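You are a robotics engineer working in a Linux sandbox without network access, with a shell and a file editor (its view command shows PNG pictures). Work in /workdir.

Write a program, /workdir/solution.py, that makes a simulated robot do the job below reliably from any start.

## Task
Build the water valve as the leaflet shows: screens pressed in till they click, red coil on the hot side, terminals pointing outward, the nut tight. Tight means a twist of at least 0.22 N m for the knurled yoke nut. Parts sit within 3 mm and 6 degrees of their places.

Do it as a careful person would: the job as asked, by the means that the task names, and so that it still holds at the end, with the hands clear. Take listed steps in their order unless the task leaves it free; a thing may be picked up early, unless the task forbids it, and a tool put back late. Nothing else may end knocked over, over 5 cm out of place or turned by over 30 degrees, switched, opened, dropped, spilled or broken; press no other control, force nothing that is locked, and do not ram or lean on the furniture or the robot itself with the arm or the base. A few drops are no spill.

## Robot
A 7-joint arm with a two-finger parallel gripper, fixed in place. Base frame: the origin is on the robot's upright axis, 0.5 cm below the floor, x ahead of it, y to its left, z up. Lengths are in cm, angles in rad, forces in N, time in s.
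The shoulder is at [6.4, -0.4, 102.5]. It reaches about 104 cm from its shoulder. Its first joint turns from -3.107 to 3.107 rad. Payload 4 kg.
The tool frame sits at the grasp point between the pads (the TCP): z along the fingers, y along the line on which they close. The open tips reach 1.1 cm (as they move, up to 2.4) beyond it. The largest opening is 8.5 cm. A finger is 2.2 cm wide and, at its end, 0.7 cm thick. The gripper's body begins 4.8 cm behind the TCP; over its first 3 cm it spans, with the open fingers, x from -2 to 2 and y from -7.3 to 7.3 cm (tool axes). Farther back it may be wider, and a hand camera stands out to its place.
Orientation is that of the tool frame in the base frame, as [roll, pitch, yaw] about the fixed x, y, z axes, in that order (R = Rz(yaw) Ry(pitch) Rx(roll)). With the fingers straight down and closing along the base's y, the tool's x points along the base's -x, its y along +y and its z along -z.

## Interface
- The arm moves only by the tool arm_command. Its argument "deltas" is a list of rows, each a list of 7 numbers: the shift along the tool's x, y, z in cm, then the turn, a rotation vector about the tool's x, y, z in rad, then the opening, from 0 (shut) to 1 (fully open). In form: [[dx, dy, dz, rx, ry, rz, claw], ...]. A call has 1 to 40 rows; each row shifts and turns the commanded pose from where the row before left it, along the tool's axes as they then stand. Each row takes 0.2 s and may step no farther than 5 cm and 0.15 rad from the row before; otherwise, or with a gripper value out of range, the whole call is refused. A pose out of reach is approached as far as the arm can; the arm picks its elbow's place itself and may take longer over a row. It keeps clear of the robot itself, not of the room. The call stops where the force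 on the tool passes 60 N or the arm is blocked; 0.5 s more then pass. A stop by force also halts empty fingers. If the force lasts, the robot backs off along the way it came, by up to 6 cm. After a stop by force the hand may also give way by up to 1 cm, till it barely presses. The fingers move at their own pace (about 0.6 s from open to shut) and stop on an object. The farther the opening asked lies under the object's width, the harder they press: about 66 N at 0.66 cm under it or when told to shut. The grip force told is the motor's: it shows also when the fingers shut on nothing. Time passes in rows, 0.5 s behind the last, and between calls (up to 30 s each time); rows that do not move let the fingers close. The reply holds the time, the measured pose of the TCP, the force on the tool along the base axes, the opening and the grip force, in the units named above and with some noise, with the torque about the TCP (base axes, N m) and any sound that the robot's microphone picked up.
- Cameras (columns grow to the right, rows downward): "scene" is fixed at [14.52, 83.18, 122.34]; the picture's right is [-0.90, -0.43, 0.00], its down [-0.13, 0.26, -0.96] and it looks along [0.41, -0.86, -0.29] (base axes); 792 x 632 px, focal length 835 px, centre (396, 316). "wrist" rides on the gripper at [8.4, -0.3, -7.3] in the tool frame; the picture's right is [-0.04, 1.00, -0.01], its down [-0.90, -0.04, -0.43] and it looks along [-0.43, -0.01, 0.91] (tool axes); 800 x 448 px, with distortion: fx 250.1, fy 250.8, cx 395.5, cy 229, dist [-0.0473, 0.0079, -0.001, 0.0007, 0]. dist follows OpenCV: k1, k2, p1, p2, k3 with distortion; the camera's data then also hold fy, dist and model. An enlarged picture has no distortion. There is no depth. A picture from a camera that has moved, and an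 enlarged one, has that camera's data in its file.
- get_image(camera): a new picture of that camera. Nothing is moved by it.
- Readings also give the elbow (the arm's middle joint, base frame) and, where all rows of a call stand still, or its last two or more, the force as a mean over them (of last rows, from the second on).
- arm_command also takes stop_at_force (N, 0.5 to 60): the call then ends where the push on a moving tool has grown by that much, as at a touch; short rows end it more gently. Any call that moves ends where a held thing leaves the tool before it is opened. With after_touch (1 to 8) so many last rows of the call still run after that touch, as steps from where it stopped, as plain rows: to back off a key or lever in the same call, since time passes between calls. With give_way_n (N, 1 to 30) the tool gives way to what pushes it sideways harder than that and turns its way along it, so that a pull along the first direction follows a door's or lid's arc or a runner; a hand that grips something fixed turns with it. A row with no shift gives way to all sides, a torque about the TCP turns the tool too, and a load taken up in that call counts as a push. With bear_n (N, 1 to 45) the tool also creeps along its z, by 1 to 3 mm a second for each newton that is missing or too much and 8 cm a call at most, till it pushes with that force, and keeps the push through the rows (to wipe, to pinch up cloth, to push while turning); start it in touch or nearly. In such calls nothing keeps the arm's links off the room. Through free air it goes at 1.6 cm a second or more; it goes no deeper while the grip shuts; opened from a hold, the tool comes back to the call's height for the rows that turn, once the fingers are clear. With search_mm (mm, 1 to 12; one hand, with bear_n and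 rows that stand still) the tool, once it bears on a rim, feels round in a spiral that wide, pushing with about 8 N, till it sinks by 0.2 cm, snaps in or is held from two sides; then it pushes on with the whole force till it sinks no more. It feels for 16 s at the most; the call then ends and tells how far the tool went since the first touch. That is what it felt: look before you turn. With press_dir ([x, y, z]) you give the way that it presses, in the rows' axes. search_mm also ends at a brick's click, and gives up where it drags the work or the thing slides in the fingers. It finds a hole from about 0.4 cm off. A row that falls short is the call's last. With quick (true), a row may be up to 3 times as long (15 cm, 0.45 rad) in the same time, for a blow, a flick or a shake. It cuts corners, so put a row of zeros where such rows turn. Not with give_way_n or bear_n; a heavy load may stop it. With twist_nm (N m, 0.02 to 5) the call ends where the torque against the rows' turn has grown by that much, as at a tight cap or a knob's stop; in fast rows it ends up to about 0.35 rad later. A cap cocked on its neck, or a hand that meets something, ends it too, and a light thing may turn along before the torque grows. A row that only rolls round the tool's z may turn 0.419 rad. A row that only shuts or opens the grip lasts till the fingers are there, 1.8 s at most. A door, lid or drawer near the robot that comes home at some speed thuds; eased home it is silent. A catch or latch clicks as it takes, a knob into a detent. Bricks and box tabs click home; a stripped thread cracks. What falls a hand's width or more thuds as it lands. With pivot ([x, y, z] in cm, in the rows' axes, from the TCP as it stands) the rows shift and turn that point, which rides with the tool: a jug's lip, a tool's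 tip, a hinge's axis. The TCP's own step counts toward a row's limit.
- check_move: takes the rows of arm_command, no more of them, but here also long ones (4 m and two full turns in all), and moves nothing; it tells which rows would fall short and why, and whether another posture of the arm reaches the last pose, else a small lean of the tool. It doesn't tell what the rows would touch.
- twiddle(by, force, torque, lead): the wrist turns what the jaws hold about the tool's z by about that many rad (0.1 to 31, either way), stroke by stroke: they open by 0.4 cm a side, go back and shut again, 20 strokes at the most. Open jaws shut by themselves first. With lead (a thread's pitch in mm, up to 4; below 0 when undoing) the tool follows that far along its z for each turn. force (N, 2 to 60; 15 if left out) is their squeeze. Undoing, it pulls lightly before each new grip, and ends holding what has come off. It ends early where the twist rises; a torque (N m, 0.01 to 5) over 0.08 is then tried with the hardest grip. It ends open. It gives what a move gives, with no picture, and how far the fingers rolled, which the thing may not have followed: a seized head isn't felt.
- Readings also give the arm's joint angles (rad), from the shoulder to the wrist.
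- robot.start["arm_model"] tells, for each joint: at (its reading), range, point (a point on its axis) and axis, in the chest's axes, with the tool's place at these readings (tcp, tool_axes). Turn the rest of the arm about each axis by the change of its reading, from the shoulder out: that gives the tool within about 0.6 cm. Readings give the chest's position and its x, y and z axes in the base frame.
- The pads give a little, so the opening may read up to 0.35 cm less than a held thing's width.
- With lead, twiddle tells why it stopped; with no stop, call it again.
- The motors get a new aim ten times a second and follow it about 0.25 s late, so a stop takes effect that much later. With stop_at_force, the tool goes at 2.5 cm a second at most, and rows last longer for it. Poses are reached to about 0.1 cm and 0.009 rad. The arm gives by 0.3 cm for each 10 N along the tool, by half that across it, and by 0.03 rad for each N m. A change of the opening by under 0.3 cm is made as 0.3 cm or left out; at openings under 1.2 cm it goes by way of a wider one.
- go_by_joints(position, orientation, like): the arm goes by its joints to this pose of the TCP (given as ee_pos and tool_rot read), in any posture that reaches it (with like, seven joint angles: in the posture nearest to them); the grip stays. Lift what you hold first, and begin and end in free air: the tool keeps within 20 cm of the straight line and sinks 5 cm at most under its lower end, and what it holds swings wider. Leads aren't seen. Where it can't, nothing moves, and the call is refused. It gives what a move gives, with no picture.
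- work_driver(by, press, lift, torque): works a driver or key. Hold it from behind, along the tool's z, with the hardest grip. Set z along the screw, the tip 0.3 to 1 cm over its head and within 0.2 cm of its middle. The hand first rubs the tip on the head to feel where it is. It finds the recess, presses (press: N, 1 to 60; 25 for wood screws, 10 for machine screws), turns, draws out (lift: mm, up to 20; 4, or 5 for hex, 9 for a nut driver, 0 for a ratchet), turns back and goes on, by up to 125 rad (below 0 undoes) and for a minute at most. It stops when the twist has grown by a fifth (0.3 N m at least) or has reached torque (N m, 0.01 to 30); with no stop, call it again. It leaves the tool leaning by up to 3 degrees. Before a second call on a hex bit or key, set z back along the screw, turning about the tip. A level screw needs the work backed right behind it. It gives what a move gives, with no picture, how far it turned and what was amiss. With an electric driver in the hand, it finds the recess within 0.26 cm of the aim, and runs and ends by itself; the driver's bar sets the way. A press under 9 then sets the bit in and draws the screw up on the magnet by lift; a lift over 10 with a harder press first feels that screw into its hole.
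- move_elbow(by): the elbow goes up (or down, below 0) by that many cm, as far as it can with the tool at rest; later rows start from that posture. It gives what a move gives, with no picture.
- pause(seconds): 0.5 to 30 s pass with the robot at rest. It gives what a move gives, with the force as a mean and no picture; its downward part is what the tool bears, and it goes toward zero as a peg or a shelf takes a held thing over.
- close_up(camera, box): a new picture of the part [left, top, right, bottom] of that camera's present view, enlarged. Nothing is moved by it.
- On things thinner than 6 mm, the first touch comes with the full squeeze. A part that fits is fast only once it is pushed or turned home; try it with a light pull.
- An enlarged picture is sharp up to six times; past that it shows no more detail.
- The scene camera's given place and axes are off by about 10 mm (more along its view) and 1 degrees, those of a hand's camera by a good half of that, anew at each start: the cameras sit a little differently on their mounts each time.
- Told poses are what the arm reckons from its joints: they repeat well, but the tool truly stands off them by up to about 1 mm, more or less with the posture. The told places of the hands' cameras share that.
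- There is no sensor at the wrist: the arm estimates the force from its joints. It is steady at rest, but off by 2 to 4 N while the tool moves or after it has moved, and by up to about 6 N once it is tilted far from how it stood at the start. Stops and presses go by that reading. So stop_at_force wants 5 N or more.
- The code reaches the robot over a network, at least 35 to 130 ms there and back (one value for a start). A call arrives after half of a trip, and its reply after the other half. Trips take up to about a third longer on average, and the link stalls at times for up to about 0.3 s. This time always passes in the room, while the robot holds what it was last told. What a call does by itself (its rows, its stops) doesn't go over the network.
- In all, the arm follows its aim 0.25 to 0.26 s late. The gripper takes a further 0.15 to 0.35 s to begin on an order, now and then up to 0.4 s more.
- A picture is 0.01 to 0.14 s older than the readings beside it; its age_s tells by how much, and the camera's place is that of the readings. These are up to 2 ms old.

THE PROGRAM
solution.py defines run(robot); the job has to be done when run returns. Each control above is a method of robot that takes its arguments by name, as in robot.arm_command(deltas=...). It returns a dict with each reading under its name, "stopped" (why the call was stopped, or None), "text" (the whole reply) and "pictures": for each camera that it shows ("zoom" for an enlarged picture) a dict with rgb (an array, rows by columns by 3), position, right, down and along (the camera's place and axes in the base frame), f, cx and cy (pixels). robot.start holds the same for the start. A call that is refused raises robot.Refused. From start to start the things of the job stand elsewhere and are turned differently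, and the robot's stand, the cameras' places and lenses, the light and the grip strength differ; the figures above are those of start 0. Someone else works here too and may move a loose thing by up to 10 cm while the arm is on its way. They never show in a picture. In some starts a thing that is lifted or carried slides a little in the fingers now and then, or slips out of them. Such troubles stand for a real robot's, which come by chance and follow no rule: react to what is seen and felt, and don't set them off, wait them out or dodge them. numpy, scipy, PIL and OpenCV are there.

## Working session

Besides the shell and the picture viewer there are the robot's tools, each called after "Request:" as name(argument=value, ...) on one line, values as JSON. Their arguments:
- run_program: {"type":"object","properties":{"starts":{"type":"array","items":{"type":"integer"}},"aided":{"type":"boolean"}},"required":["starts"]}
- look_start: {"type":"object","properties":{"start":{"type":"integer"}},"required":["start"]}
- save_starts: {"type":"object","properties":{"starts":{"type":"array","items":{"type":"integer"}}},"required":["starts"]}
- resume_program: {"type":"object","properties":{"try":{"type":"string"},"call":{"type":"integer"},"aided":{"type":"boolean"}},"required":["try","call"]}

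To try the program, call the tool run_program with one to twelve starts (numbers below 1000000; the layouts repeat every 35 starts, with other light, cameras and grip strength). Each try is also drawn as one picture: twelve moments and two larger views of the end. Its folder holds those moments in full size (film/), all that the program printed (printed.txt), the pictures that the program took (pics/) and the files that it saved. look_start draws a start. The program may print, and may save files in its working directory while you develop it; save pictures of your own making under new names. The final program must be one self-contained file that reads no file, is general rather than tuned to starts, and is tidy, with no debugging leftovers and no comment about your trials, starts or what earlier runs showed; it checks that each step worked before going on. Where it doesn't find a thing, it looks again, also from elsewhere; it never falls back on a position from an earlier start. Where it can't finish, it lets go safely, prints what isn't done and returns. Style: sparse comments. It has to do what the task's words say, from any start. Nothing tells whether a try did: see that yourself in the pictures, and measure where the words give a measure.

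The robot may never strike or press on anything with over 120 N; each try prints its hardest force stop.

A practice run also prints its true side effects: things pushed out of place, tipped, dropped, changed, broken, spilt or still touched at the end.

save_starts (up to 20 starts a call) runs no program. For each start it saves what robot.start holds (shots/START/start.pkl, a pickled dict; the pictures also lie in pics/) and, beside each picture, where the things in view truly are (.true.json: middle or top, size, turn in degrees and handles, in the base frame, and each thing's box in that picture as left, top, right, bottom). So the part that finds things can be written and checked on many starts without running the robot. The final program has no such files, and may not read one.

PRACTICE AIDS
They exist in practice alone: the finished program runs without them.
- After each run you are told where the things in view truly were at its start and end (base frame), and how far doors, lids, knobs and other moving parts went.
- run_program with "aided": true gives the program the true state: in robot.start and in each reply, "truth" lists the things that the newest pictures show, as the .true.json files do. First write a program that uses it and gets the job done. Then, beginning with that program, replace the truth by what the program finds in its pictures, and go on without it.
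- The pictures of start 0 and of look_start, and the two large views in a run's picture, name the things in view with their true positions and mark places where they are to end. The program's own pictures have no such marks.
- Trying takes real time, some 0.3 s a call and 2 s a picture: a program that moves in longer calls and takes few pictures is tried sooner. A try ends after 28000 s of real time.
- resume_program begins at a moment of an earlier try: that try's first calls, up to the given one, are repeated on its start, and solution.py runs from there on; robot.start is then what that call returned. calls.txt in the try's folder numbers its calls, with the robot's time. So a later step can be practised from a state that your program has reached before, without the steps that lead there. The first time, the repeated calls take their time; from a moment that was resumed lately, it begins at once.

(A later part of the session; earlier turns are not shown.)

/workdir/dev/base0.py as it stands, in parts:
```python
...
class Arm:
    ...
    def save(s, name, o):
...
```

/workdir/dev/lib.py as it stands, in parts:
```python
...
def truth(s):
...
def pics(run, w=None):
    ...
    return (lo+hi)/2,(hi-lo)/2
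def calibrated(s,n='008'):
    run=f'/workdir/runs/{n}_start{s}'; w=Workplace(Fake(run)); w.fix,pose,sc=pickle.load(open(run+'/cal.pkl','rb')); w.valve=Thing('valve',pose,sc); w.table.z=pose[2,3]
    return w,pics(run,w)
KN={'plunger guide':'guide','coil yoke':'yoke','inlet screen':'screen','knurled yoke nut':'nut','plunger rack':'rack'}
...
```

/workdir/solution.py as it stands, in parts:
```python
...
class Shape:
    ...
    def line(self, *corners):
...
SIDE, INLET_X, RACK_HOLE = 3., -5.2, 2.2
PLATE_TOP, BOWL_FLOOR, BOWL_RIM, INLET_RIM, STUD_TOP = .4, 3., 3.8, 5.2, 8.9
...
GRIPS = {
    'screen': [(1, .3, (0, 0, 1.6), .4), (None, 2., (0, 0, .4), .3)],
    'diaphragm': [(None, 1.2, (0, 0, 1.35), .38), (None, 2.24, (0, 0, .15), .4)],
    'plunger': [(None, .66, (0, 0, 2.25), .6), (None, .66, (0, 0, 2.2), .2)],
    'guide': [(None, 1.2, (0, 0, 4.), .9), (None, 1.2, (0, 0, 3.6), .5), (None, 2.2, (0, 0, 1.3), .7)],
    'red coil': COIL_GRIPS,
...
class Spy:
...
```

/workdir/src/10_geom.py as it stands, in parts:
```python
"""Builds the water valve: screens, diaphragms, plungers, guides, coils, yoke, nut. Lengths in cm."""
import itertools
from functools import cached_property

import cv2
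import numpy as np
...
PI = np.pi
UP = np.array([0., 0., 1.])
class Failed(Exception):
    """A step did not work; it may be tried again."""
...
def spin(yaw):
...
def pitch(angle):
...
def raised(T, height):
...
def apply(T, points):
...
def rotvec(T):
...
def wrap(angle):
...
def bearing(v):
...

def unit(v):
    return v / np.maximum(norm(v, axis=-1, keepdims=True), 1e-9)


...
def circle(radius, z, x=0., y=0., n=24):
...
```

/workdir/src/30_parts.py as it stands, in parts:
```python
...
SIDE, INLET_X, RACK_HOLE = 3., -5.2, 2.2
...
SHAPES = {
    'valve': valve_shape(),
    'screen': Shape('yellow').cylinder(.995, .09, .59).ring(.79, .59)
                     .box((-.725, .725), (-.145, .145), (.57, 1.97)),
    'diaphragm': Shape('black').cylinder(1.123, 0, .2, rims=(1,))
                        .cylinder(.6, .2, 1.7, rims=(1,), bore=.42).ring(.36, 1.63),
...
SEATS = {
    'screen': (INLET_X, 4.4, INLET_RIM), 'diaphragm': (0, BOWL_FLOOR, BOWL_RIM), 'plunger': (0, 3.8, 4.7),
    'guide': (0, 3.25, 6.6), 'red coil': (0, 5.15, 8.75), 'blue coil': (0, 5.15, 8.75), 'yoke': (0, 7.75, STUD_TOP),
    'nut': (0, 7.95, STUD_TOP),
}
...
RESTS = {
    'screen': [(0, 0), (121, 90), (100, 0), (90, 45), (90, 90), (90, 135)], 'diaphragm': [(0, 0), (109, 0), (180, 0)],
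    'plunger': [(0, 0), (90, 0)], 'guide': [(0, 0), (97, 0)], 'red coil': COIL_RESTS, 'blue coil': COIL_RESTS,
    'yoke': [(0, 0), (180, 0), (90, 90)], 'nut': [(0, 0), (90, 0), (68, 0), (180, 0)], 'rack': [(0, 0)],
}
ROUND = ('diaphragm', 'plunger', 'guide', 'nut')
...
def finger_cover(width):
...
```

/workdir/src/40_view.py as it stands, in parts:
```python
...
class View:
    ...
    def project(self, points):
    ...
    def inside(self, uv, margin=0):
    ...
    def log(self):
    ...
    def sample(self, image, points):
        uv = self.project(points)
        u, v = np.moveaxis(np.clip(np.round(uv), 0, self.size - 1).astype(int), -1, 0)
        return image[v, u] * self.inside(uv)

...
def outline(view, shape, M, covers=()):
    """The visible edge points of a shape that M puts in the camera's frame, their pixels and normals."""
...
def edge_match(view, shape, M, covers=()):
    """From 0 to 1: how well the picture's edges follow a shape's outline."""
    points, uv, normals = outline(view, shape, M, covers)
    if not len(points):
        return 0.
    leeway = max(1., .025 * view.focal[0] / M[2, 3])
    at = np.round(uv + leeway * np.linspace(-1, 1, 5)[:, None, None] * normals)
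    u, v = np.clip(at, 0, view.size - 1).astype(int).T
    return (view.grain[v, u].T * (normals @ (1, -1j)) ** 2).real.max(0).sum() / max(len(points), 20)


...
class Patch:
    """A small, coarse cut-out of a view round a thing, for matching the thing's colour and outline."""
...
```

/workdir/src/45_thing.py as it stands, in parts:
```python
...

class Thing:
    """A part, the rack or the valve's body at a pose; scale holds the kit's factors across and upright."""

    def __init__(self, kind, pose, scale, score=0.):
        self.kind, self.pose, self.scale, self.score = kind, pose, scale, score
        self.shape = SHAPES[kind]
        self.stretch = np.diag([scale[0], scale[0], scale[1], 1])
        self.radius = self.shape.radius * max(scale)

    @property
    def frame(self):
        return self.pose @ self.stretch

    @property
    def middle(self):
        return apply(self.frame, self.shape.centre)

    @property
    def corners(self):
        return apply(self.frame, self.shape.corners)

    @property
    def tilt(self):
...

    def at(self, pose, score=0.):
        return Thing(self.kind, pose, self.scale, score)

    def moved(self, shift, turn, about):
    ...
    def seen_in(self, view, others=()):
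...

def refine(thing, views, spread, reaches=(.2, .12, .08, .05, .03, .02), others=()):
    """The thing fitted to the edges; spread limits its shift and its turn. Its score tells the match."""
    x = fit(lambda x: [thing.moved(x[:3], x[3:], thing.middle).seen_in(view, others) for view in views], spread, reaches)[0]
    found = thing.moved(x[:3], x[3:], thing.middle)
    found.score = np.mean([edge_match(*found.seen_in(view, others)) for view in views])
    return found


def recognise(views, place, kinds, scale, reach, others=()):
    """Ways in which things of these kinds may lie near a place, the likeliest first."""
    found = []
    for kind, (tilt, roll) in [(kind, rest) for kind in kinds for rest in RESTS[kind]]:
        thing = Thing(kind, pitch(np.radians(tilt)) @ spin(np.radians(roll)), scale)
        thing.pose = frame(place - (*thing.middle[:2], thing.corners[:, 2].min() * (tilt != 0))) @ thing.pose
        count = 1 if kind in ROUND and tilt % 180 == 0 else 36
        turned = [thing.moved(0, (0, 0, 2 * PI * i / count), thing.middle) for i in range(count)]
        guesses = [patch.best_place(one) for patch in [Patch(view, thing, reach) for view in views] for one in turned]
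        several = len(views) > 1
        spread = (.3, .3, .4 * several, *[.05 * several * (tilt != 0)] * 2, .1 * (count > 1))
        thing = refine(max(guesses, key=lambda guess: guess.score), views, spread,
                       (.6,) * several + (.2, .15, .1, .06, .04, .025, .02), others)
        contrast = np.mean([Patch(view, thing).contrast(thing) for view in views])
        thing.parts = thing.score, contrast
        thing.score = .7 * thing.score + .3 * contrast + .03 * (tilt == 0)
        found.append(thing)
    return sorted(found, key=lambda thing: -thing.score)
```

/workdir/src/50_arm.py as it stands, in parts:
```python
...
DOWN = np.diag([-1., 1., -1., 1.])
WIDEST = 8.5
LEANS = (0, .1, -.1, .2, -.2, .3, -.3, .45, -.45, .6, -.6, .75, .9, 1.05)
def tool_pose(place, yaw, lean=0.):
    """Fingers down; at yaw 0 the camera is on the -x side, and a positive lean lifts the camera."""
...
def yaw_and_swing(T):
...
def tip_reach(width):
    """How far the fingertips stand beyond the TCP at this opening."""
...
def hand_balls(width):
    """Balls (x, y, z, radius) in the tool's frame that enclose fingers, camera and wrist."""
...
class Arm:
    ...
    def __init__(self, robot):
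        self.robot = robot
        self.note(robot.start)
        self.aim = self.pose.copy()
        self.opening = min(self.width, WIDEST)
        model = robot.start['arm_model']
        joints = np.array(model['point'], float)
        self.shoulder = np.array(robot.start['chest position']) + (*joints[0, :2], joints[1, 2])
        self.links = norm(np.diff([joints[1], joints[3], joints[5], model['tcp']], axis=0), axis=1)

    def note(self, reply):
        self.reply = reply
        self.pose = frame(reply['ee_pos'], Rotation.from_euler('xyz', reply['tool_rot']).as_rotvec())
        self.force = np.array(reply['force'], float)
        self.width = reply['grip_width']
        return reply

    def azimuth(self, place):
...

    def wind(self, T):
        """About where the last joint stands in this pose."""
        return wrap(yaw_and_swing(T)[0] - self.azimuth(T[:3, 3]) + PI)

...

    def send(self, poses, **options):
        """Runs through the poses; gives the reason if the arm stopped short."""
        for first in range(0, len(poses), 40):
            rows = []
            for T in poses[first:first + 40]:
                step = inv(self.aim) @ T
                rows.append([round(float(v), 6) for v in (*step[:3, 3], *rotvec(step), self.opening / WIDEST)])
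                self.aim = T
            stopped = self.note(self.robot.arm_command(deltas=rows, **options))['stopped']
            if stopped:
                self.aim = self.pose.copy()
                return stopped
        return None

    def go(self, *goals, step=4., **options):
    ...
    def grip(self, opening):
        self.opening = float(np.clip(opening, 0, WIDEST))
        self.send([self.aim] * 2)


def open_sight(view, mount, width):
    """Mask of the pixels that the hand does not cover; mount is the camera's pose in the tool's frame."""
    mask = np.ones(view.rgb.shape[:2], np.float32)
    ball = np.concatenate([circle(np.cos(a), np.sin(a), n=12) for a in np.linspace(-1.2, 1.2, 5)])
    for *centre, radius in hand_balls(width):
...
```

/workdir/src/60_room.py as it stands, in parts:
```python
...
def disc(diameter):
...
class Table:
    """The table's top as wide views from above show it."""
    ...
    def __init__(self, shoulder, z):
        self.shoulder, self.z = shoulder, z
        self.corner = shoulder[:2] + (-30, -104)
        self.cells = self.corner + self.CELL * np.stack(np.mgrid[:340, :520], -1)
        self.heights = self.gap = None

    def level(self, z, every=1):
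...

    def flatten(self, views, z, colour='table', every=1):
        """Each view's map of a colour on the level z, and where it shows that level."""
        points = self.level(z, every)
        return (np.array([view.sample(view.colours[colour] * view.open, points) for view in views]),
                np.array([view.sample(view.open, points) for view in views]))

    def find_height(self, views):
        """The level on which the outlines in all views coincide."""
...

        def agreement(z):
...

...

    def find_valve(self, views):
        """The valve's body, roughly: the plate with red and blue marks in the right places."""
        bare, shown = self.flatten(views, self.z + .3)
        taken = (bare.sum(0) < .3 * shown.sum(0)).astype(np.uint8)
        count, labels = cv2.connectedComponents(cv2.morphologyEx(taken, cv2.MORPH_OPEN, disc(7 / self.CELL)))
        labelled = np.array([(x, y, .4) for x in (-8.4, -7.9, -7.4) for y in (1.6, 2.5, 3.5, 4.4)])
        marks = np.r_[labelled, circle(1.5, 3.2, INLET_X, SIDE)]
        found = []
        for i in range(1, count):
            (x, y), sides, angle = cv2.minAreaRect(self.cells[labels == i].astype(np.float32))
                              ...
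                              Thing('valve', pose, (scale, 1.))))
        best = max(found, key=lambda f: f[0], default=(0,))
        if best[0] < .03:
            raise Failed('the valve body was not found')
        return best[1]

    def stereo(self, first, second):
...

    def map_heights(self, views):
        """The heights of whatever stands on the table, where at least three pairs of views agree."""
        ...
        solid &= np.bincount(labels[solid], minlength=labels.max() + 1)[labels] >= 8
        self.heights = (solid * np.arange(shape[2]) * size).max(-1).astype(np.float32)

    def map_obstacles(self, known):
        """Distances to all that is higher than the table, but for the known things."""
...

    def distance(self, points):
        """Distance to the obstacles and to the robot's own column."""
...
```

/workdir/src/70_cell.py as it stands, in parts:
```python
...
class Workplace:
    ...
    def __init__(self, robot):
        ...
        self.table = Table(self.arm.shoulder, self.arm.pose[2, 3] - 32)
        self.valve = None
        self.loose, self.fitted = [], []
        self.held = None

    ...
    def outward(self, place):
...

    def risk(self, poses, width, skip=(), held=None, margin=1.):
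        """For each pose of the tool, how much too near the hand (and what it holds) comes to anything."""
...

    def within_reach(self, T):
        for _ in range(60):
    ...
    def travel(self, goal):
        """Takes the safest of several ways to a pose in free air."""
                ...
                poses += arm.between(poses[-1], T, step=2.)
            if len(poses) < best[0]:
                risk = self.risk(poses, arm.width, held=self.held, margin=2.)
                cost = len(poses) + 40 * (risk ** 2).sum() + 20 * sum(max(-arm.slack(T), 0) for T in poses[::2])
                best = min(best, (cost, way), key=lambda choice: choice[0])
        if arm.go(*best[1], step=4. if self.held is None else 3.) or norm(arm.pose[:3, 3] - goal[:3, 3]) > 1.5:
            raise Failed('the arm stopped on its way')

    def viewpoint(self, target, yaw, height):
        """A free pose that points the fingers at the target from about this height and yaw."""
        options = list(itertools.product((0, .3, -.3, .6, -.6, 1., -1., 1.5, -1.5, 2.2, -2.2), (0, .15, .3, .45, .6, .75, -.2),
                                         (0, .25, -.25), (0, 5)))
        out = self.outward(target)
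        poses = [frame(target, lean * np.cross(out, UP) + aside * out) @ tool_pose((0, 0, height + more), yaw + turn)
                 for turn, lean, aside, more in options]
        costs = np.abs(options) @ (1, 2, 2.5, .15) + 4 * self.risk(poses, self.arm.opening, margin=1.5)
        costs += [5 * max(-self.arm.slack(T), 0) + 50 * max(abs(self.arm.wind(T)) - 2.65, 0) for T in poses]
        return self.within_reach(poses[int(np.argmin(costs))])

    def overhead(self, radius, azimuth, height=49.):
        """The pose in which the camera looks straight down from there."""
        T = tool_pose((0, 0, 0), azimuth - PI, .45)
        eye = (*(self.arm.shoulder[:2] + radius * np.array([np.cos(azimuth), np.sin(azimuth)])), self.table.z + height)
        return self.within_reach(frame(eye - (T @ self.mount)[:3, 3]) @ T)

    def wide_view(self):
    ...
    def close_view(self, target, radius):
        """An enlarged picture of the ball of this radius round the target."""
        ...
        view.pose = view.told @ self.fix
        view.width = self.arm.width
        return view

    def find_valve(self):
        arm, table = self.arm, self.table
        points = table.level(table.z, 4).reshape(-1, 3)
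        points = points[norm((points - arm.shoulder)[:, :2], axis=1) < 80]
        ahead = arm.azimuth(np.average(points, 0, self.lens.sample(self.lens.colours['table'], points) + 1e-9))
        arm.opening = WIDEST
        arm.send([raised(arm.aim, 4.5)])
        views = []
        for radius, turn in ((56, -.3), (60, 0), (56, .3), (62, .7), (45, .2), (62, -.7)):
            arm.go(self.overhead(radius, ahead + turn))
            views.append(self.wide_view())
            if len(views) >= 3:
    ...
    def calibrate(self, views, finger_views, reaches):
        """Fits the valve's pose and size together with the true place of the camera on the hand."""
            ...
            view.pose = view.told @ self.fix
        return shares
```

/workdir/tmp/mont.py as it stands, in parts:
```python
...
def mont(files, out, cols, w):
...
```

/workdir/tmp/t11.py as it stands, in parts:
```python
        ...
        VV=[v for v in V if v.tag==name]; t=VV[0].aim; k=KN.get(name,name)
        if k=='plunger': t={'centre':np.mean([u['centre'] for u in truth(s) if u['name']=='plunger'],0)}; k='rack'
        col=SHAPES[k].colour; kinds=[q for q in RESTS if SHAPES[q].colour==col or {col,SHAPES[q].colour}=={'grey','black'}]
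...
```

```bash
cd /workdir && python3 - <<'E'
p='tmp/t11.py'; s=open(p).read()
s=s.replace("t=[u for v in VV for u in v.truth if 'rack' in u['name']][0]; k='rack'","t={'centre':np.mean([u['centre'] for u in truth(s) if u['name']=='plunger'],0)}; k='rack'")
open(p,'w').write(s)
E
python3 tmp/t11.py
```

```text
2 diaphragm 2.2 0.03 diaph0:0.92(0.91,0.84) diaph179:0.50(0.50,0.48) diaph108:0.45(0.45,0.42) nut176:0.42(0.40,0.47)
2 rack 2.1 0.02 rack0:0.87(0.86,0.78) yoke180:0.39(0.32,0.56) yoke0:0.38(0.28,0.50) yoke90:0.37(0.31,0.50)
2 guide 1.7 0.08 guide0:0.93(0.93,0.85) scree0:0.34(0.28,0.38) scree91:0.32(0.25,0.49) scree91:0.32(0.25,0.49)
2 red coil 1.1 0.1 red c0:0.86(0.85,0.79) red c179:0.79(0.80,0.79) red c90:0.58(0.55,0.66) red c89:0.58(0.54,0.67)
2 blue coil 1.2 0.14 blue 0:0.82(0.84,0.66) blue 179:0.74(0.78,0.66) blue 91:0.61(0.60,0.64) blue 91:0.61(0.59,0.64)
2 yoke 2.1 0.1 yoke0:0.77(0.94,0.27) yoke179:0.61(0.78,0.22) diaph179:0.33(0.45,0.06) rack0:0.33(0.35,0.18)
2 screen 1.7 0.08 scree0:0.88(0.92,0.67) scree121:0.51(0.54,0.44) scree101:0.34(0.32,0.39) guide0:0.32(0.27,0.33)
2 nut 2.1 0.12 nut0:0.83(0.88,0.62) diaph179:0.45(0.54,0.25) nut92:0.34(0.29,0.46) nut179:0.31(0.29,0.36)
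12 diaphragm 2.1 0.08 diaph0:0.88(0.91,0.72) diaph180:0.49(0.50,0.46) diaph108:0.42(0.40,0.45) nut180:0.39(0.34,0.51)
12 rack 2.2 0.05 rack0:0.91(0.90,0.84) plung0:0.49(0.63,0.05) yoke89:0.41(0.40,0.43) yoke0:0.41(0.29,0.59)
12 guide 1.8 0.12 guide0:0.90(0.92,0.77) scree0:0.42(0.37,0.45) scree121:0.35(0.30,0.48) scree90:0.35(0.32,0.42)
12 red coil 1.2 0.15 red c0:0.85(0.86,0.74) red c179:0.75(0.77,0.72) red c89:0.56(0.52,0.67) red c91:0.54(0.49,0.66)
12 blue coil 1.1 0.1 blue 0:0.86(0.85,0.77) blue 180:0.79(0.79,0.78) blue 93:0.53(0.51,0.59) blue 89:0.49(0.46,0.57)
12 yoke 1.9 0.06 yoke0:0.92(0.95,0.75) yoke179:0.77(0.83,0.65) rack0:0.46(0.38,0.54) yoke93:0.33(0.39,0.20)
12 screen 1.6 0.17 scree0:0.87(0.92,0.65) scree120:0.52(0.53,0.50) scree91:0.42(0.46,0.34) scree91:0.41(0.44,0.34)
12 nut 2.1 0.17 nut0:0.76(0.85,0.45) diaph108:0.39(0.45,0.25) nut178:0.37(0.35,0.42) diaph179:0.34(0.37,0.28)
27 diaphragm 2.1 0.1 diaph0:0.89(0.91,0.75) diaph180:0.49(0.51,0.45) nut177:0.38(0.35,0.44) diaph110:0.32(0.30,0.38)
27 rack 2.1 0.04 rack0:0.88(0.89,0.77) plung0:0.51(0.65,0.10) yoke95:0.39(0.46,0.22) yoke0:0.38(0.23,0.63)
27 guide 1.8 0.15 guide0:0.91(0.93,0.74) scree0:0.36(0.31,0.37) scree122:0.33(0.27,0.47) scree90:0.32(0.34,0.28)
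27 red coil 1.2 0.09 red c0:0.86(0.87,0.73) red c179:0.72(0.72,0.74) red c91:0.53(0.46,0.69) red c89:0.50(0.43,0.68)
27 blue coil 1.2 0.17 blue 0:0.82(0.86,0.62) blue 179:0.73(0.77,0.63) blue 89:0.50(0.49,0.53) blue 91:0.49(0.51,0.46)
27 yoke 2.1 0.11 yoke0:0.91(0.95,0.72) yoke180:0.74(0.81,0.58) yoke90:0.48(0.54,0.35) rack0:0.41(0.29,0.57)
27 screen 1.8 0.12 scree0:0.90(0.93,0.74) scree123:0.58(0.58,0.59) scree90:0.46(0.47,0.46) scree89:0.46(0.46,0.45)
27 nut 2.1 0.07 nut0:0.80(0.89,0.49) nut179:0.32(0.29,0.38) nut91:0.31(0.29,0.36) nut69:0.30(0.28,0.33)
```

```bash
cd /workdir
python3 tmp/t6.py | grep -v finger | cut -c1-150; python3 - <<'E'
p='src/60_room.py'; s=open(p).read()
a=s.index("    def flatten("); b=s.index("    def find_height")
s=s[:a]+'''    def flatten(self, views, z, colours):
        """Maps of colours on the level z, taken mostly from the views that are straight above."""
        points, sums, total = self.level(z), 0, 1e-4
        for view in views:
            layers = view.sample(np.dstack([view.open] + [view.colours[colour] for colour in colours]), points)
            weight = layers[..., :1] * unit(view.pose[:3, 3] - points)[..., 2:] ** 10
            sums, total = sums + weight * layers[..., 1:], total + weight
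        return np.moveaxis(sums / total, -1, 0).astype(np.float32)

    def spots(self, views, valve):
        """Small patches of colour on the table: strength, place and colour of each."""
        colours = ('yellow', 'red', 'blue', 'black', 'grey')
        bare, *maps = self.flatten(views, self.z + 1, ('table',) + colours)
        points = self.level(self.z)
        plate = valve.distance(points) < .4
        labels, _ = ndimage.label(cv2.morphologyEx(np.uint8((bare > .5) | plate), cv2.MORPH_OPEN, disc(3)))
        top = np.uint8(labels == np.bincount(labels[labels > 0]).argmax())
        self.bare = ndimage.distance_transform_edt(top & ~plate, self.CELL)
        top = cv2.morphologyEx(np.uint8(ndimage.binary_fill_holes(top)), cv2.MORPH_CLOSE, disc(9 / self.CELL)) > 0
        spots = []
        for colour, layer in zip(colours, maps):
            small = cv2.morphologyEx(layer, cv2.MORPH_TOPHAT, disc(6 / self.CELL)) * (top & ~plate)
            small = cv2.GaussianBlur(small, (0, 0), .7 / self.CELL)
            peaks = (small > .09) & (small == cv2.dilate(small, disc(3.5 / self.CELL)))
            spots += [(strength, place, colour) for strength, place in zip(small[peaks], points[peaks])]
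        return spots

'''+s[b:]
s=s.replace('''        bare, shown = self.flatten(views, self.z + .3)
        taken = (bare.sum(0) < .3 * shown.sum(0)).astype(np.uint8)
''','''        points = self.level(self.z + .3)
        bare = sum(view.sample(view.colours['table'] * view.open, points) for view in views)
        taken = np.uint8(bare < .3 * sum(view.sample(view.open, points) for view in views))
''')
open(p,'w').write(s)
p='src/40_view.py'; s=open(p).read()
s=s.replace("return image[v, u] * self.inside(uv)","return (image[v, u].T * self.inside(uv).T).T")
open(p,'w').write(s)
E
cat > tmp/t12.py <<'E'
exec(open('/workdir/dev/lib.py').read())
import time
out=[]
for s in (2,8,12,20,27):
    w,V=calibrated(s); SV=[v for v in V if v.tag=='sweep']; tb=w.table; t0=time.time()
    S=tb.spots(SV,w.valve); print(s,len(S),round(time.time()-t0,1),end=' ')
    for t in truth(s):
        k=KN.get(t['name'],t['name'])
        if k in SHAPES:
            c=[(round(float(a),2),round(float(norm(p[:2]-t['centre'][:2])),1)) for a,p,col in S if col==SHAPES[k].colour and norm(p[:2]-t['centre'][:2])<4]; print(k[:4],max(c,default=None),end=' ')
    print()
    for v in SV: v.colours.update(R=v.rgb[...,0],G=v.rgb[...,1],B=v.rgb[...,2])
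    im=cv2.resize(np.dstack(tb.flatten(SV,tb.z+1,'BGR')).astype(np.uint8),None,fx=2,fy=2)
    for a,p,col in S:
        q=(p[:2]-tb.corner)/tb.CELL*2; cv2.circle(im,(int(q[1]),int(q[0])),int(5+12*a),dict(yellow=(0,255,255),red=(0,0,255),blue=(255,0,0),black=(255,0,255),grey=(255,255,255))[col],1)
    out.append(im[::-1,::-1][:460,140:900])
mont(out[:4],'tmp/m.jpg',2,760)
E
python3 tmp/t12.py
```

```text
2 [0.038 0.492 0.569] [-5.477  3.866  2.978] [67.588 14.569 -0.024] -0.007 [0.999 0.997] [0.95 0.93 0.92 0.9  0.91 0.92 0.97 0.96]
8.016325950622559 0.9090909090909091 1.0
8 [-0.224  0.621  0.804] [ 3.603 -1.963 -4.148] [64.572 -2.555  0.109] -0.079 [1.001 0.999] [0.86 0.86 0.88 0.88 0.89 0.89 0.99 0.99]
13.62411618232727 1.0568181818181819 0.9818181818181819
12 [0.183 0.38  1.76 ] [ 0.311  2.936 -5.784] [66.864 14.51  -0.008] 0.05 [1.001 0.988] [0.95 0.93 0.94 0.92 0.93 0.93 0.99 0.99]
14.339093923568726 0.9772727272727272 0.890909090909091
20 [0.448 0.306 0.585] [2.325 1.9   4.959] [63.427  3.465 -0.009] -0.032 [1.002 1.005] [0.91 0.85 0.9  0.9  0.9  0.88 0.99 0.99]
12.337822437286377 1.0 0.9636363636363636
27 [-0.321  0.474 -0.335] [-5.335  3.419 -5.377] [62.942 10.944 -0.047] 0.091 [0.999 1.004] [0.96 0.89 0.89 0.92 0.93 0.93 0.94 0.99]
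12.572645664215088 1.0681818181818181 0.9818181818181819
2 67 1.7 diap (0.47, 0.2) plun (0.96, 1.6) guid (0.61, 0.2) red  (0.93, 0.5) diap (0.41, 0.1) plun (0.96, 2.4) guid (0.62, 0.3) blue (0.89, 0.2) yoke (0.57, 2.5) scre (0.47, 0.3) scre (0.45, 0.3) nut (0.52, 0.2) 
8 61 1.6 diap (0.56, 0.2) plun (0.99, 1.4) guid (0.7, 0.1) red  (0.66, 0.7) diap (0.45, 0.1) plun (0.99, 3.3) guid (0.71, 0.1) blue (0.95, 0.8) yoke (0.98, 0.5) scre (0.5, 0.1) scre (0.53, 0.1) nut (0.74, 0.2) 
12 59 1.6 diap (0.52, 0.2) plun (0.98, 1.3) guid (0.77, 0.4) red  (0.95, 0.5) diap (0.52, 0.1) plun (0.98, 3.0) guid (0.75, 0.1) blue (0.95, 0.5) yoke (0.86, 0.4) scre (0.56, 0.3) scre (0.52, 0.3) nut (0.65, 0.6) 
20 79 1.6 diap (0.54, 0.2) plun (0.93, 0.0) guid (0.66, 0.3) red  (0.92, 0.4) diap (0.55, 0.1) plun None guid (0.63, 0.4) blue (0.87, 0.5) yoke (0.91, 1.0) scre (0.42, 0.2) scre (0.38, 0.4) nut (0.59, 0.3) 
27 90 1.6 diap (0.59, 0.0) plun (0.87, 0.2) guid (0.74, 0.4) red  (0.95, 0.8) diap (0.66, 0.4) plun None guid (0.74, 0.4) blue (0.75, 1.2) yoke (0.9, 1.3) scre (0.58, 0.3) scre (0.54, 0.1) nut (0.63, 0.3) 
```

View /workdir/tmp/m.jpg

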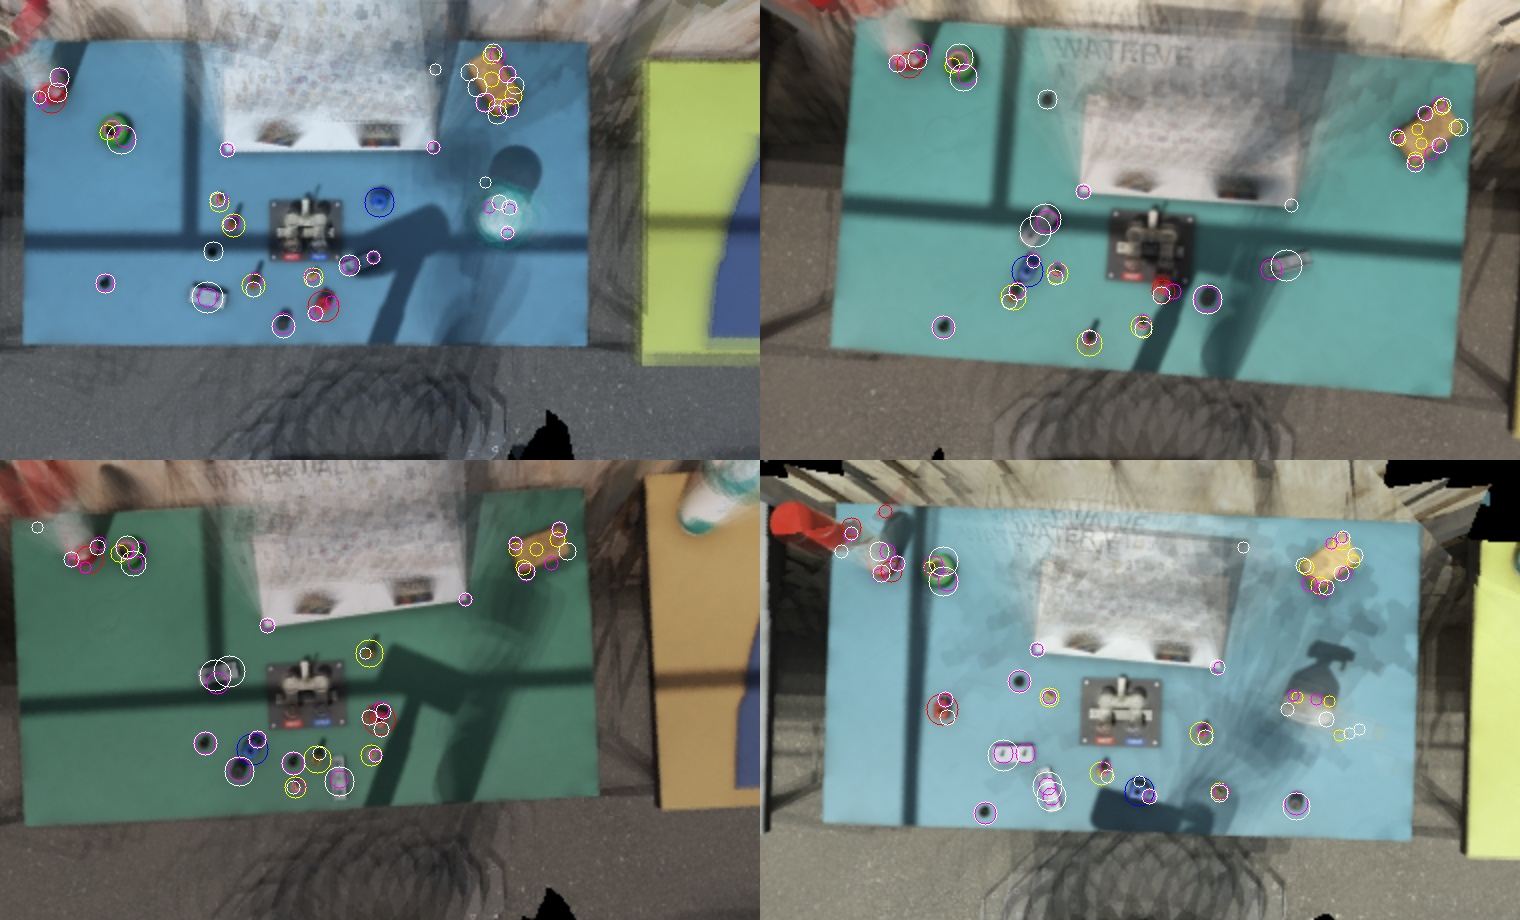

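```bash
cd /workdir && cat > tmp/t13.py <<'E'
exec(open('/workdir/dev/lib.py').read())
w,V=calibrated(8); SV=[v for v in V if v.tag=='sweep']; tb=w.table; tb.map_heights(SV); tb.map_obstacles([w.valve])
for h in (6.3,11.5):
  c=apply(w.valve.frame,(0,0,h)); B=hand_balls(4)
  print([round(float((tb.distance(apply(tool_pose(c,y),B[:,:3]))-B[:,3]).min()),1) for y in np.arange(12)*PI/6])
for s in (14,31):
    w,V=calibrated(s,'009'); fitted=[]
    steps=[(k, s) for k in ('screen', 'diaphragm', 'plunger', 'guide') for s in (1, -1)] + [('red coil', 1), ('blue coil', -1), ('yoke', 0), ('nut', 0)]
    VV=[v for v in V if v.tag in SEATS][4::6]
    def seat(k,side): return Thing(k,w.valve.pose @ frame(apply(w.valve.stretch, (SEATS[k][0], side * SIDE, SEATS[k][1]))) @ spin(PI / 2 * (side or 1)),w.valve.scale)
    for i,((k,side),v) in enumerate(zip(steps,VV)):
        v.covers=[(finger_cover(v.width),inv(w.mount))]
        t=seat(k,side); f=refine(t,[v],(.05,.05,.03,.01,.01,0),(.1,.06,.04,.025),[w.valve]+fitted); print(s,k,round(f.score,2),f.middle-t.middle,end=' absent: '); fitted.append(t)
        nx=[q for q in steps[i+1:] if q[1] in(side,0)]
        if nx and i>1: print(nx[0][0],round(refine(seat(*nx[0]),[v],(.05,.05,.03,.01,.01,0),(.1,.06,.04,.025),[w.valve]+fitted).score,2),end='')
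        print()
E
python3 tmp/t13.py; grep -h -i -m2 "check" runs/00[456]*/printed.txt | cut -c1-400
```

```text
[0.1, 1.3, 1.2, 0.0, -1.0, -1.1, 0.1, 1.3, 1.2, 0.0, -1.0, -1.1]
[2.9, 3.4, 3.3, 2.8, 2.7, 2.6, 2.9, 3.4, 3.3, 2.8, 2.7, 2.6]
14 screen 0.88 [-0.013  0.005 -0.005] absent: 
14 screen 0.9 [ 0.014  0.011 -0.002] absent: 
14 diaphragm 0.9 [-0.011  0.038 -0.009] absent: plunger 0.25
14 diaphragm 0.89 [0.048 0.012 0.   ] absent: plunger 0.23
14 plunger 0.84 [-0.08  -0.034  0.007] absent: guide 0.22
14 plunger 0.85 [0.078 0.045 0.009] absent: guide 0.27
14 guide 0.87 [-0.02   0.012 -0.001] absent: red coil 0.18
14 guide 0.86 [0.016 0.041 0.006] absent: blue coil 0.12
14 red coil 0.83 [0.042 0.026 0.004] absent: yoke 0.44
14 blue coil 0.79 [-0.04  -0.023  0.009] absent: yoke 0.43
14 yoke 0.89 [ 0.003 -0.045  0.015] absent: nut 0.19
14 nut 0.85 [-0.032 -0.002  0.013] absent: 
31 screen 0.9 [-0.004 -0.053  0.009] absent: 
31 screen 0.9 [0.019 0.051 0.011] absent: 
31 diaphragm 0.9 [-0.038 -0.077  0.021] absent: plunger 0.17
31 diaphragm 0.83 [0.019 0.048 0.012] absent: plunger 0.16
31 plunger 0.81 [-0.024 -0.058  0.015] absent: guide 0.29
31 plunger 0.81 [0.035 0.019 0.005] absent: guide 0.29
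31 guide 0.89 [-0.055 -0.101  0.021] absent: red coil 0.07
31 guide 0.86 [0.013 0.062 0.016] absent: blue coil 0.16
31 red coil 0.73 [-0.021  0.031  0.009] absent: yoke 0.32
31 blue coil 0.75 [ 0.054 -0.049  0.008] absent: yoke 0.36
31 yoke 0.94 [-0.014 -0.064  0.021] absent: nut 0.1
31 nut 0.83 [-0.04   0.034  0.02 ] absent: 
```

```bash
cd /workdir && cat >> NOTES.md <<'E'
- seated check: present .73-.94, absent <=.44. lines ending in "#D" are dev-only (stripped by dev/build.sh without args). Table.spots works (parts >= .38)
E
python3 - <<'E'
p='src/40_view.py'; s=open(p).read()
s=s.replace('''    """From 0 to 1: how well the picture's edges follow a shape's outline."""
    points, uv, normals = outline(view, shape, M, covers)
    if not len(points):
        return 0.
''','''    """For each visible point of a shape's outline, how well an edge in the picture follows it; 1 at best."""
    _, uv, normals = outline(view, shape, M, covers)
''').replace(".real.max(0).sum() / max(len(points), 20)",".real.max(0)").replace("view.focal[0] / M[2, 3]","view.focal[0] / max(M[2, 3], 1.)")
open(p,'w').write(s)
p='src/45_thing.py'; s=open(p).read()
s=s.replace('''    found.score = np.mean([edge_match(*found.seen_in(view, others)) for view in views])
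    return found
''','''    matches = np.concatenate([edge_match(*found.seen_in(view, others)) for view in views])
    found.score = matches.sum() / max(len(matches), 25 * len(views))
    return found


def with_colour(thing, views):
    """Lets the colour count in a thing's score, and gives the benefit of a doubt to standing upright."""
    contrast = np.mean([Patch(view, thing).contrast(thing) for view in views])
    return thing.at(thing.pose, .7 * thing.score + .3 * contrast + .03 * (thing.tilt < .1))
''')
a=s.index("        contrast = np.mean([Patch(view, thing).contrast(thing) for view in views])\n        thing.parts"); b=s.index("    return sorted(found")
s=s[:a]+"        found.append(with_colour(thing, views))\n"+s[b:]
s=s.replace("    def at(self, pose, score","    def __repr__(self): return f'{self.kind}{round(np.degrees(self.tilt))}:{self.score:.2f}@{np.round(self.middle, 1)}'  #D\n    def at(self, pose, score")
open(p,'w').write(s)

p='src/50_arm.py'; s=open(p).read()
a=s.index("    def wind("); b=s.index("    def send(")
s=s[:a]+'''    def limbs(self, poses):
        """Wrist and elbow, from the shoulder, when the tool is in these poses and the elbow is up."""
        upper, fore, hand = self.links
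        wrist = poses[..., :3, 3] - hand * poses[..., :3, 2] - self.shoulder
        far = norm(wrist, axis=-1, keepdims=True)
        along = np.clip((upper ** 2 - fore ** 2 + far ** 2) / (2 * far), -upper, upper)
        above = unit(UP - wrist * wrist[..., 2:] / far ** 2)
        return wrist, along * wrist / far + np.sqrt(upper ** 2 - along ** 2) * above

    def wind(self, poses):
        """About where the last joint stands."""
        wrist, elbow = self.limbs(poses)
        hinge, level = np.cross(unit(wrist - elbow), poses[..., :3, 2]), unit(np.cross(UP, wrist))
        hinge += np.maximum(.2 - dot(hinge, level), 0)[..., None] * level
        return np.arctan2(dot(hinge, poses[..., :3, 0]), -dot(hinge, poses[..., :3, 1]))

    def slack(self, poses):
        """How far poses lie inside what the arm reaches with its wrist bent down; below zero they are outside."""
        wrist, elbow = self.limbs(poses)
        far, forearm = norm(wrist, axis=-1), unit(wrist - elbow)
        bend = np.arccos(np.clip(dot(forearm, poses[..., :3, 2]), -1, 1))
        down = dot(np.cross(forearm, poses[..., :3, 2]), unit(np.cross(UP, wrist)))
        return np.min([sum(self.links[:2]) - 1.2 - far, far - 25.5, 20 * (2. - bend), 20 * (down - .2)], 0)

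    def strain(self, poses):
        return 5 * np.maximum(-self.slack(poses), 0) + 40 * np.maximum(np.abs(self.wind(poses)) - 2.65, 0)

    def between(self, A, B, step=4., turn=.14):
        """Poses on the straight way from A to B, turning the way that the last joint allows."""
        (yaw, swing), (yaw_b, swing_b) = yaw_and_swing(A), yaw_and_swing(B)
        wind = self.wind(A)
        if A is self.aim:
            joint = self.reply['joint angles'][6]
            wind = joint + wrap(wind - joint)
        roll = self.wind(B) - wind + wrap(self.azimuth(B[:3, 3]) - self.azimuth(A[:3, 3]))
        roll += wrap(yaw_b - yaw - roll)
        shift = B[:3, 3] - A[:3, 3]
        n = int(max(norm(shift) / step, (abs(roll) + norm(swing_b - swing)) / turn)) + 1
        return [frame(A[:3, 3] + t * shift) @ spin(yaw + t * roll) @ frame(turn=swing + t * (swing_b - swing)) @ DOWN
                for t in np.arange(1, n + 1) / n]

'''+s[b:]
s=s.replace('''        self.robot = robot
        self.note(robot.start)''','''        self.robot, self.sounds = robot, ''
        self.note(robot.start)''')
s=s.replace('''        self.width = reply['grip_width']
''','''        self.width = reply['grip_width']
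        self.sounds += ' '.join(line for line in reply.get('text', '').splitlines() if line.startswith('heard'))
''')
open(p,'w').write(s)

p='src/10_geom.py'; s=open(p).read()
s=s.replace("def unit(v):","def dot(a, b):\n    return (a * b).sum(-1)\n\n\ndef unit(v):")
open(p,'w').write(s)

p='src/60_room.py'; s=open(p).read()
a=s.index("        self.heights = (solid *"); b=s.index("    def distance(self, points)")
s=s[:a]+'''        return (solid * np.arange(shape[2]) * size).max(-1).astype(np.float32)

    def map_obstacles(self, views, valve):
        """Distances to whatever is larger than a part, but for the valve."""
        size, heights = 2 * self.CELL, self.heights(views)
        large = cv2.morphologyEx(np.uint8(self.flatten(views, self.z + 1, ['table'])[0] < .5), cv2.MORPH_OPEN, disc(7 / self.CELL))
        heights *= (heights > 7.5) | (cv2.dilate(large, disc(5))[::2, ::2] > 0)
        heights *= valve.distance(np.dstack([self.cells[::2, ::2], self.z + heights])) > 2.2
        heights *= (heights > 14) | (valve.distance(self.level(self.z, 2)) > .5)
        self.H = heights  #D
        solid = cv2.morphologyEx(heights, cv2.MORPH_CLOSE, disc(7))[..., None] > (np.arange(50) + .01) * size
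        solid[0, 0, 0] = True
        self.gap = ndimage.distance_transform_edt(~solid, size) - ndimage.distance_transform_edt(solid, size) - size * ~solid

'''+s[b:]
s=s.replace("def map_heights(","def heights(").replace("self.heights = self.gap = None","self.bare = self.gap = None")
open(p,'w').write(s)

p='src/70_cell.py'; s=open(p).read()
a=s.index("    def risk("); b=s.index("    def within_reach")
s=s[:a]+'''    def things(self, but=()):
        return [thing for thing in [self.valve] + self.loose + list(self.fitted.values()) if thing and thing not in but]

    def risk(self, poses, width, margin, skip=(), held=None):
        """For each pose of the tool, how much too near the arm (and what it holds) comes to anything."""
        poses, balls = np.asarray(poses), hand_balls(width)
        if held:
            balls = np.r_[balls, np.pad(held.corners[::1 + len(held.corners) // 40], ((0, 0), (0, 1)))]
        wrist, elbow = self.arm.limbs(poses)
        forearm = self.arm.shoulder + np.stack([wrist + t * (elbow - wrist) for t in (.2, .4, .6)], 1)
        points = np.concatenate([balls[:, :3] @ poses[:, :3, :3].transpose(0, 2, 1) + poses[:, None, :3, 3], forearm], 1)
        points, radii = points.reshape(-1, 3), np.tile(np.r_[balls[:, 3], 5, 5, 5], len(poses))
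        bulky = radii > 1.2
        lack = np.maximum(2 * margin + .5 - self.table.distance(points), self.table.z + .08 + .3 * bulky - points[:, 2])
        for thing in self.things(skip):
            near = norm(points - thing.middle, axis=1) < thing.radius + radii + margin
            if near.any():
                lack[near] = np.maximum(lack[near], margin - thing.distance(points[near]))
        return np.maximum(lack + radii, 0).reshape(len(poses), -1).max(1)

'''+s[b:]
a=s.index("            if len(poses) < best[0]:"); b=s.index("    def overhead")
s=s[:a]+'''            if len(poses) < best[0]:
                risk = self.risk(poses, max(arm.width, arm.opening), 2., held=self.held)
                cost = len(poses) + 40 * (risk ** 2).sum() + 2 * arm.strain(np.array(poses)).sum()
                best = min(best, (cost, way), key=lambda choice: choice[0])
        stopped = arm.go(*best[1], step=2.5 if self.held else 4.)
        if stopped or norm(arm.pose[:3, 3] - goal[:3, 3]) > 1.5:
            raise Failed(stopped or 'the arm did not get there')
        sag = arm.shoulder[2] + arm.limbs(goal)[1][2] - arm.reply['elbow'][2]
        if sag > 3 or abs(arm.wind(goal) - arm.reply['joint angles'][6]) > .3: log('POSTURE', sag, arm.wind(goal), arm.reply['joint angles'])  #D
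        if sag > 10:
            arm.note(self.robot.move_elbow(by=float(sag)))

    def viewpoint(self, target, yaw, height):
        """A free pose that points the fingers at the target from about this height and yaw."""
        options = list(itertools.product((0, .3, -.3, .6, -.6, 1., -1., 1.5, -1.5, 2.2, -2.2),
                                         (0, .15, .3, .45, .6, .75, .9, -.2, -.4), (0, .25, -.25), (0, 5)))
        out = self.outward(target)
        poses = np.array([frame(target, lean * np.cross(out, UP) + aside * out) @ tool_pose((0, 0, height + more), yaw + turn)
                          for turn, lean, aside, more in options])
        costs = np.abs(options) @ (1, 2, 2.5, .15) + 4 * self.risk(poses, self.arm.opening, 1.5) + self.arm.strain(poses)
        return self.within_reach(poses[costs.argmin()])

'''+s[b:]
s=s.replace('''        view.width = self.arm.width
        return view
''','''        view.width = self.arm.width
        view.covers = [(finger_cover(view.width), inv(self.mount))]
        return view

    def views_around(self, target, radius, height, yaws):
        views = []
        for yaw in yaws:
            self.travel(self.viewpoint(target, yaw, height))
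            views.append(self.close_view(target, radius))
        return views

    def finger_view(self):
        return self.close_view(apply(self.arm.pose, (0, 0, 1.5)), 2)
''')
s=s.replace("self.loose, self.fitted = [], []","self.loose, self.fitted = [], {}")
s=s.replace('''        return shares
''','''        log('calibrate', x[:6], self.valve.scale, self.table.z, shares)  #D
        return shares[:len(views)].min() > .62

    def measure_valve(self, height, yaws, views, finger_views, reaches):
        """Adds views of the valve and of the fingers from these sides, and calibrates on all."""
        self.arm.opening = 4.5
        middle = apply(self.valve.frame, (-2.2, 0, 2))
        for yaw in yaws:
            views += self.views_around(middle, 8.5 * self.valve.scale[0], height, [self.arm.azimuth(middle) + yaw])
            finger_views.append(self.finger_view())
        for _ in range(3):
            if self.calibrate(views, [], reaches + (.2, .15, .1, .07, .05, .04, .03)):
                return self.calibrate(views, finger_views, (.3, .12, .1, .07, .05, .04, .03, .02, .02))
        return False

    def get_bearings(self):
        """Finds the valve, its hot side and the obstacles; gives wide views of the whole table."""
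        for attempt in range(4):
            self.fix, self.valve = np.eye(4), None
            self.find_valve(attempt)
            if self.valve:
                views, finger_views = [self.close_view(apply(self.valve.frame, (-2.2, 0, 2)), 11)], []
                if self.measure_valve(35, (-1.3, 1.3), views, finger_views, (3, 3, 1.5, .6)):
                    break
        else:
            raise Failed('the valve body was not found')
        wide = self.sweep(19, 13)
        self.table.map_obstacles(wide, self.valve)
        if not any(self.measure_valve(14, yaws, views[:], finger_views[:], (1., .5)) for yaws in ((1.6, -1.6), (-.9, .9))):
            raise Failed('the valve body could not be measured')
        for view in wide:
            view.pose = view.told @ self.fix
        band = circle(1.5, 3.27, INLET_X, SIDE)
        self.hot = max((1, -1), key=lambda side: sum(
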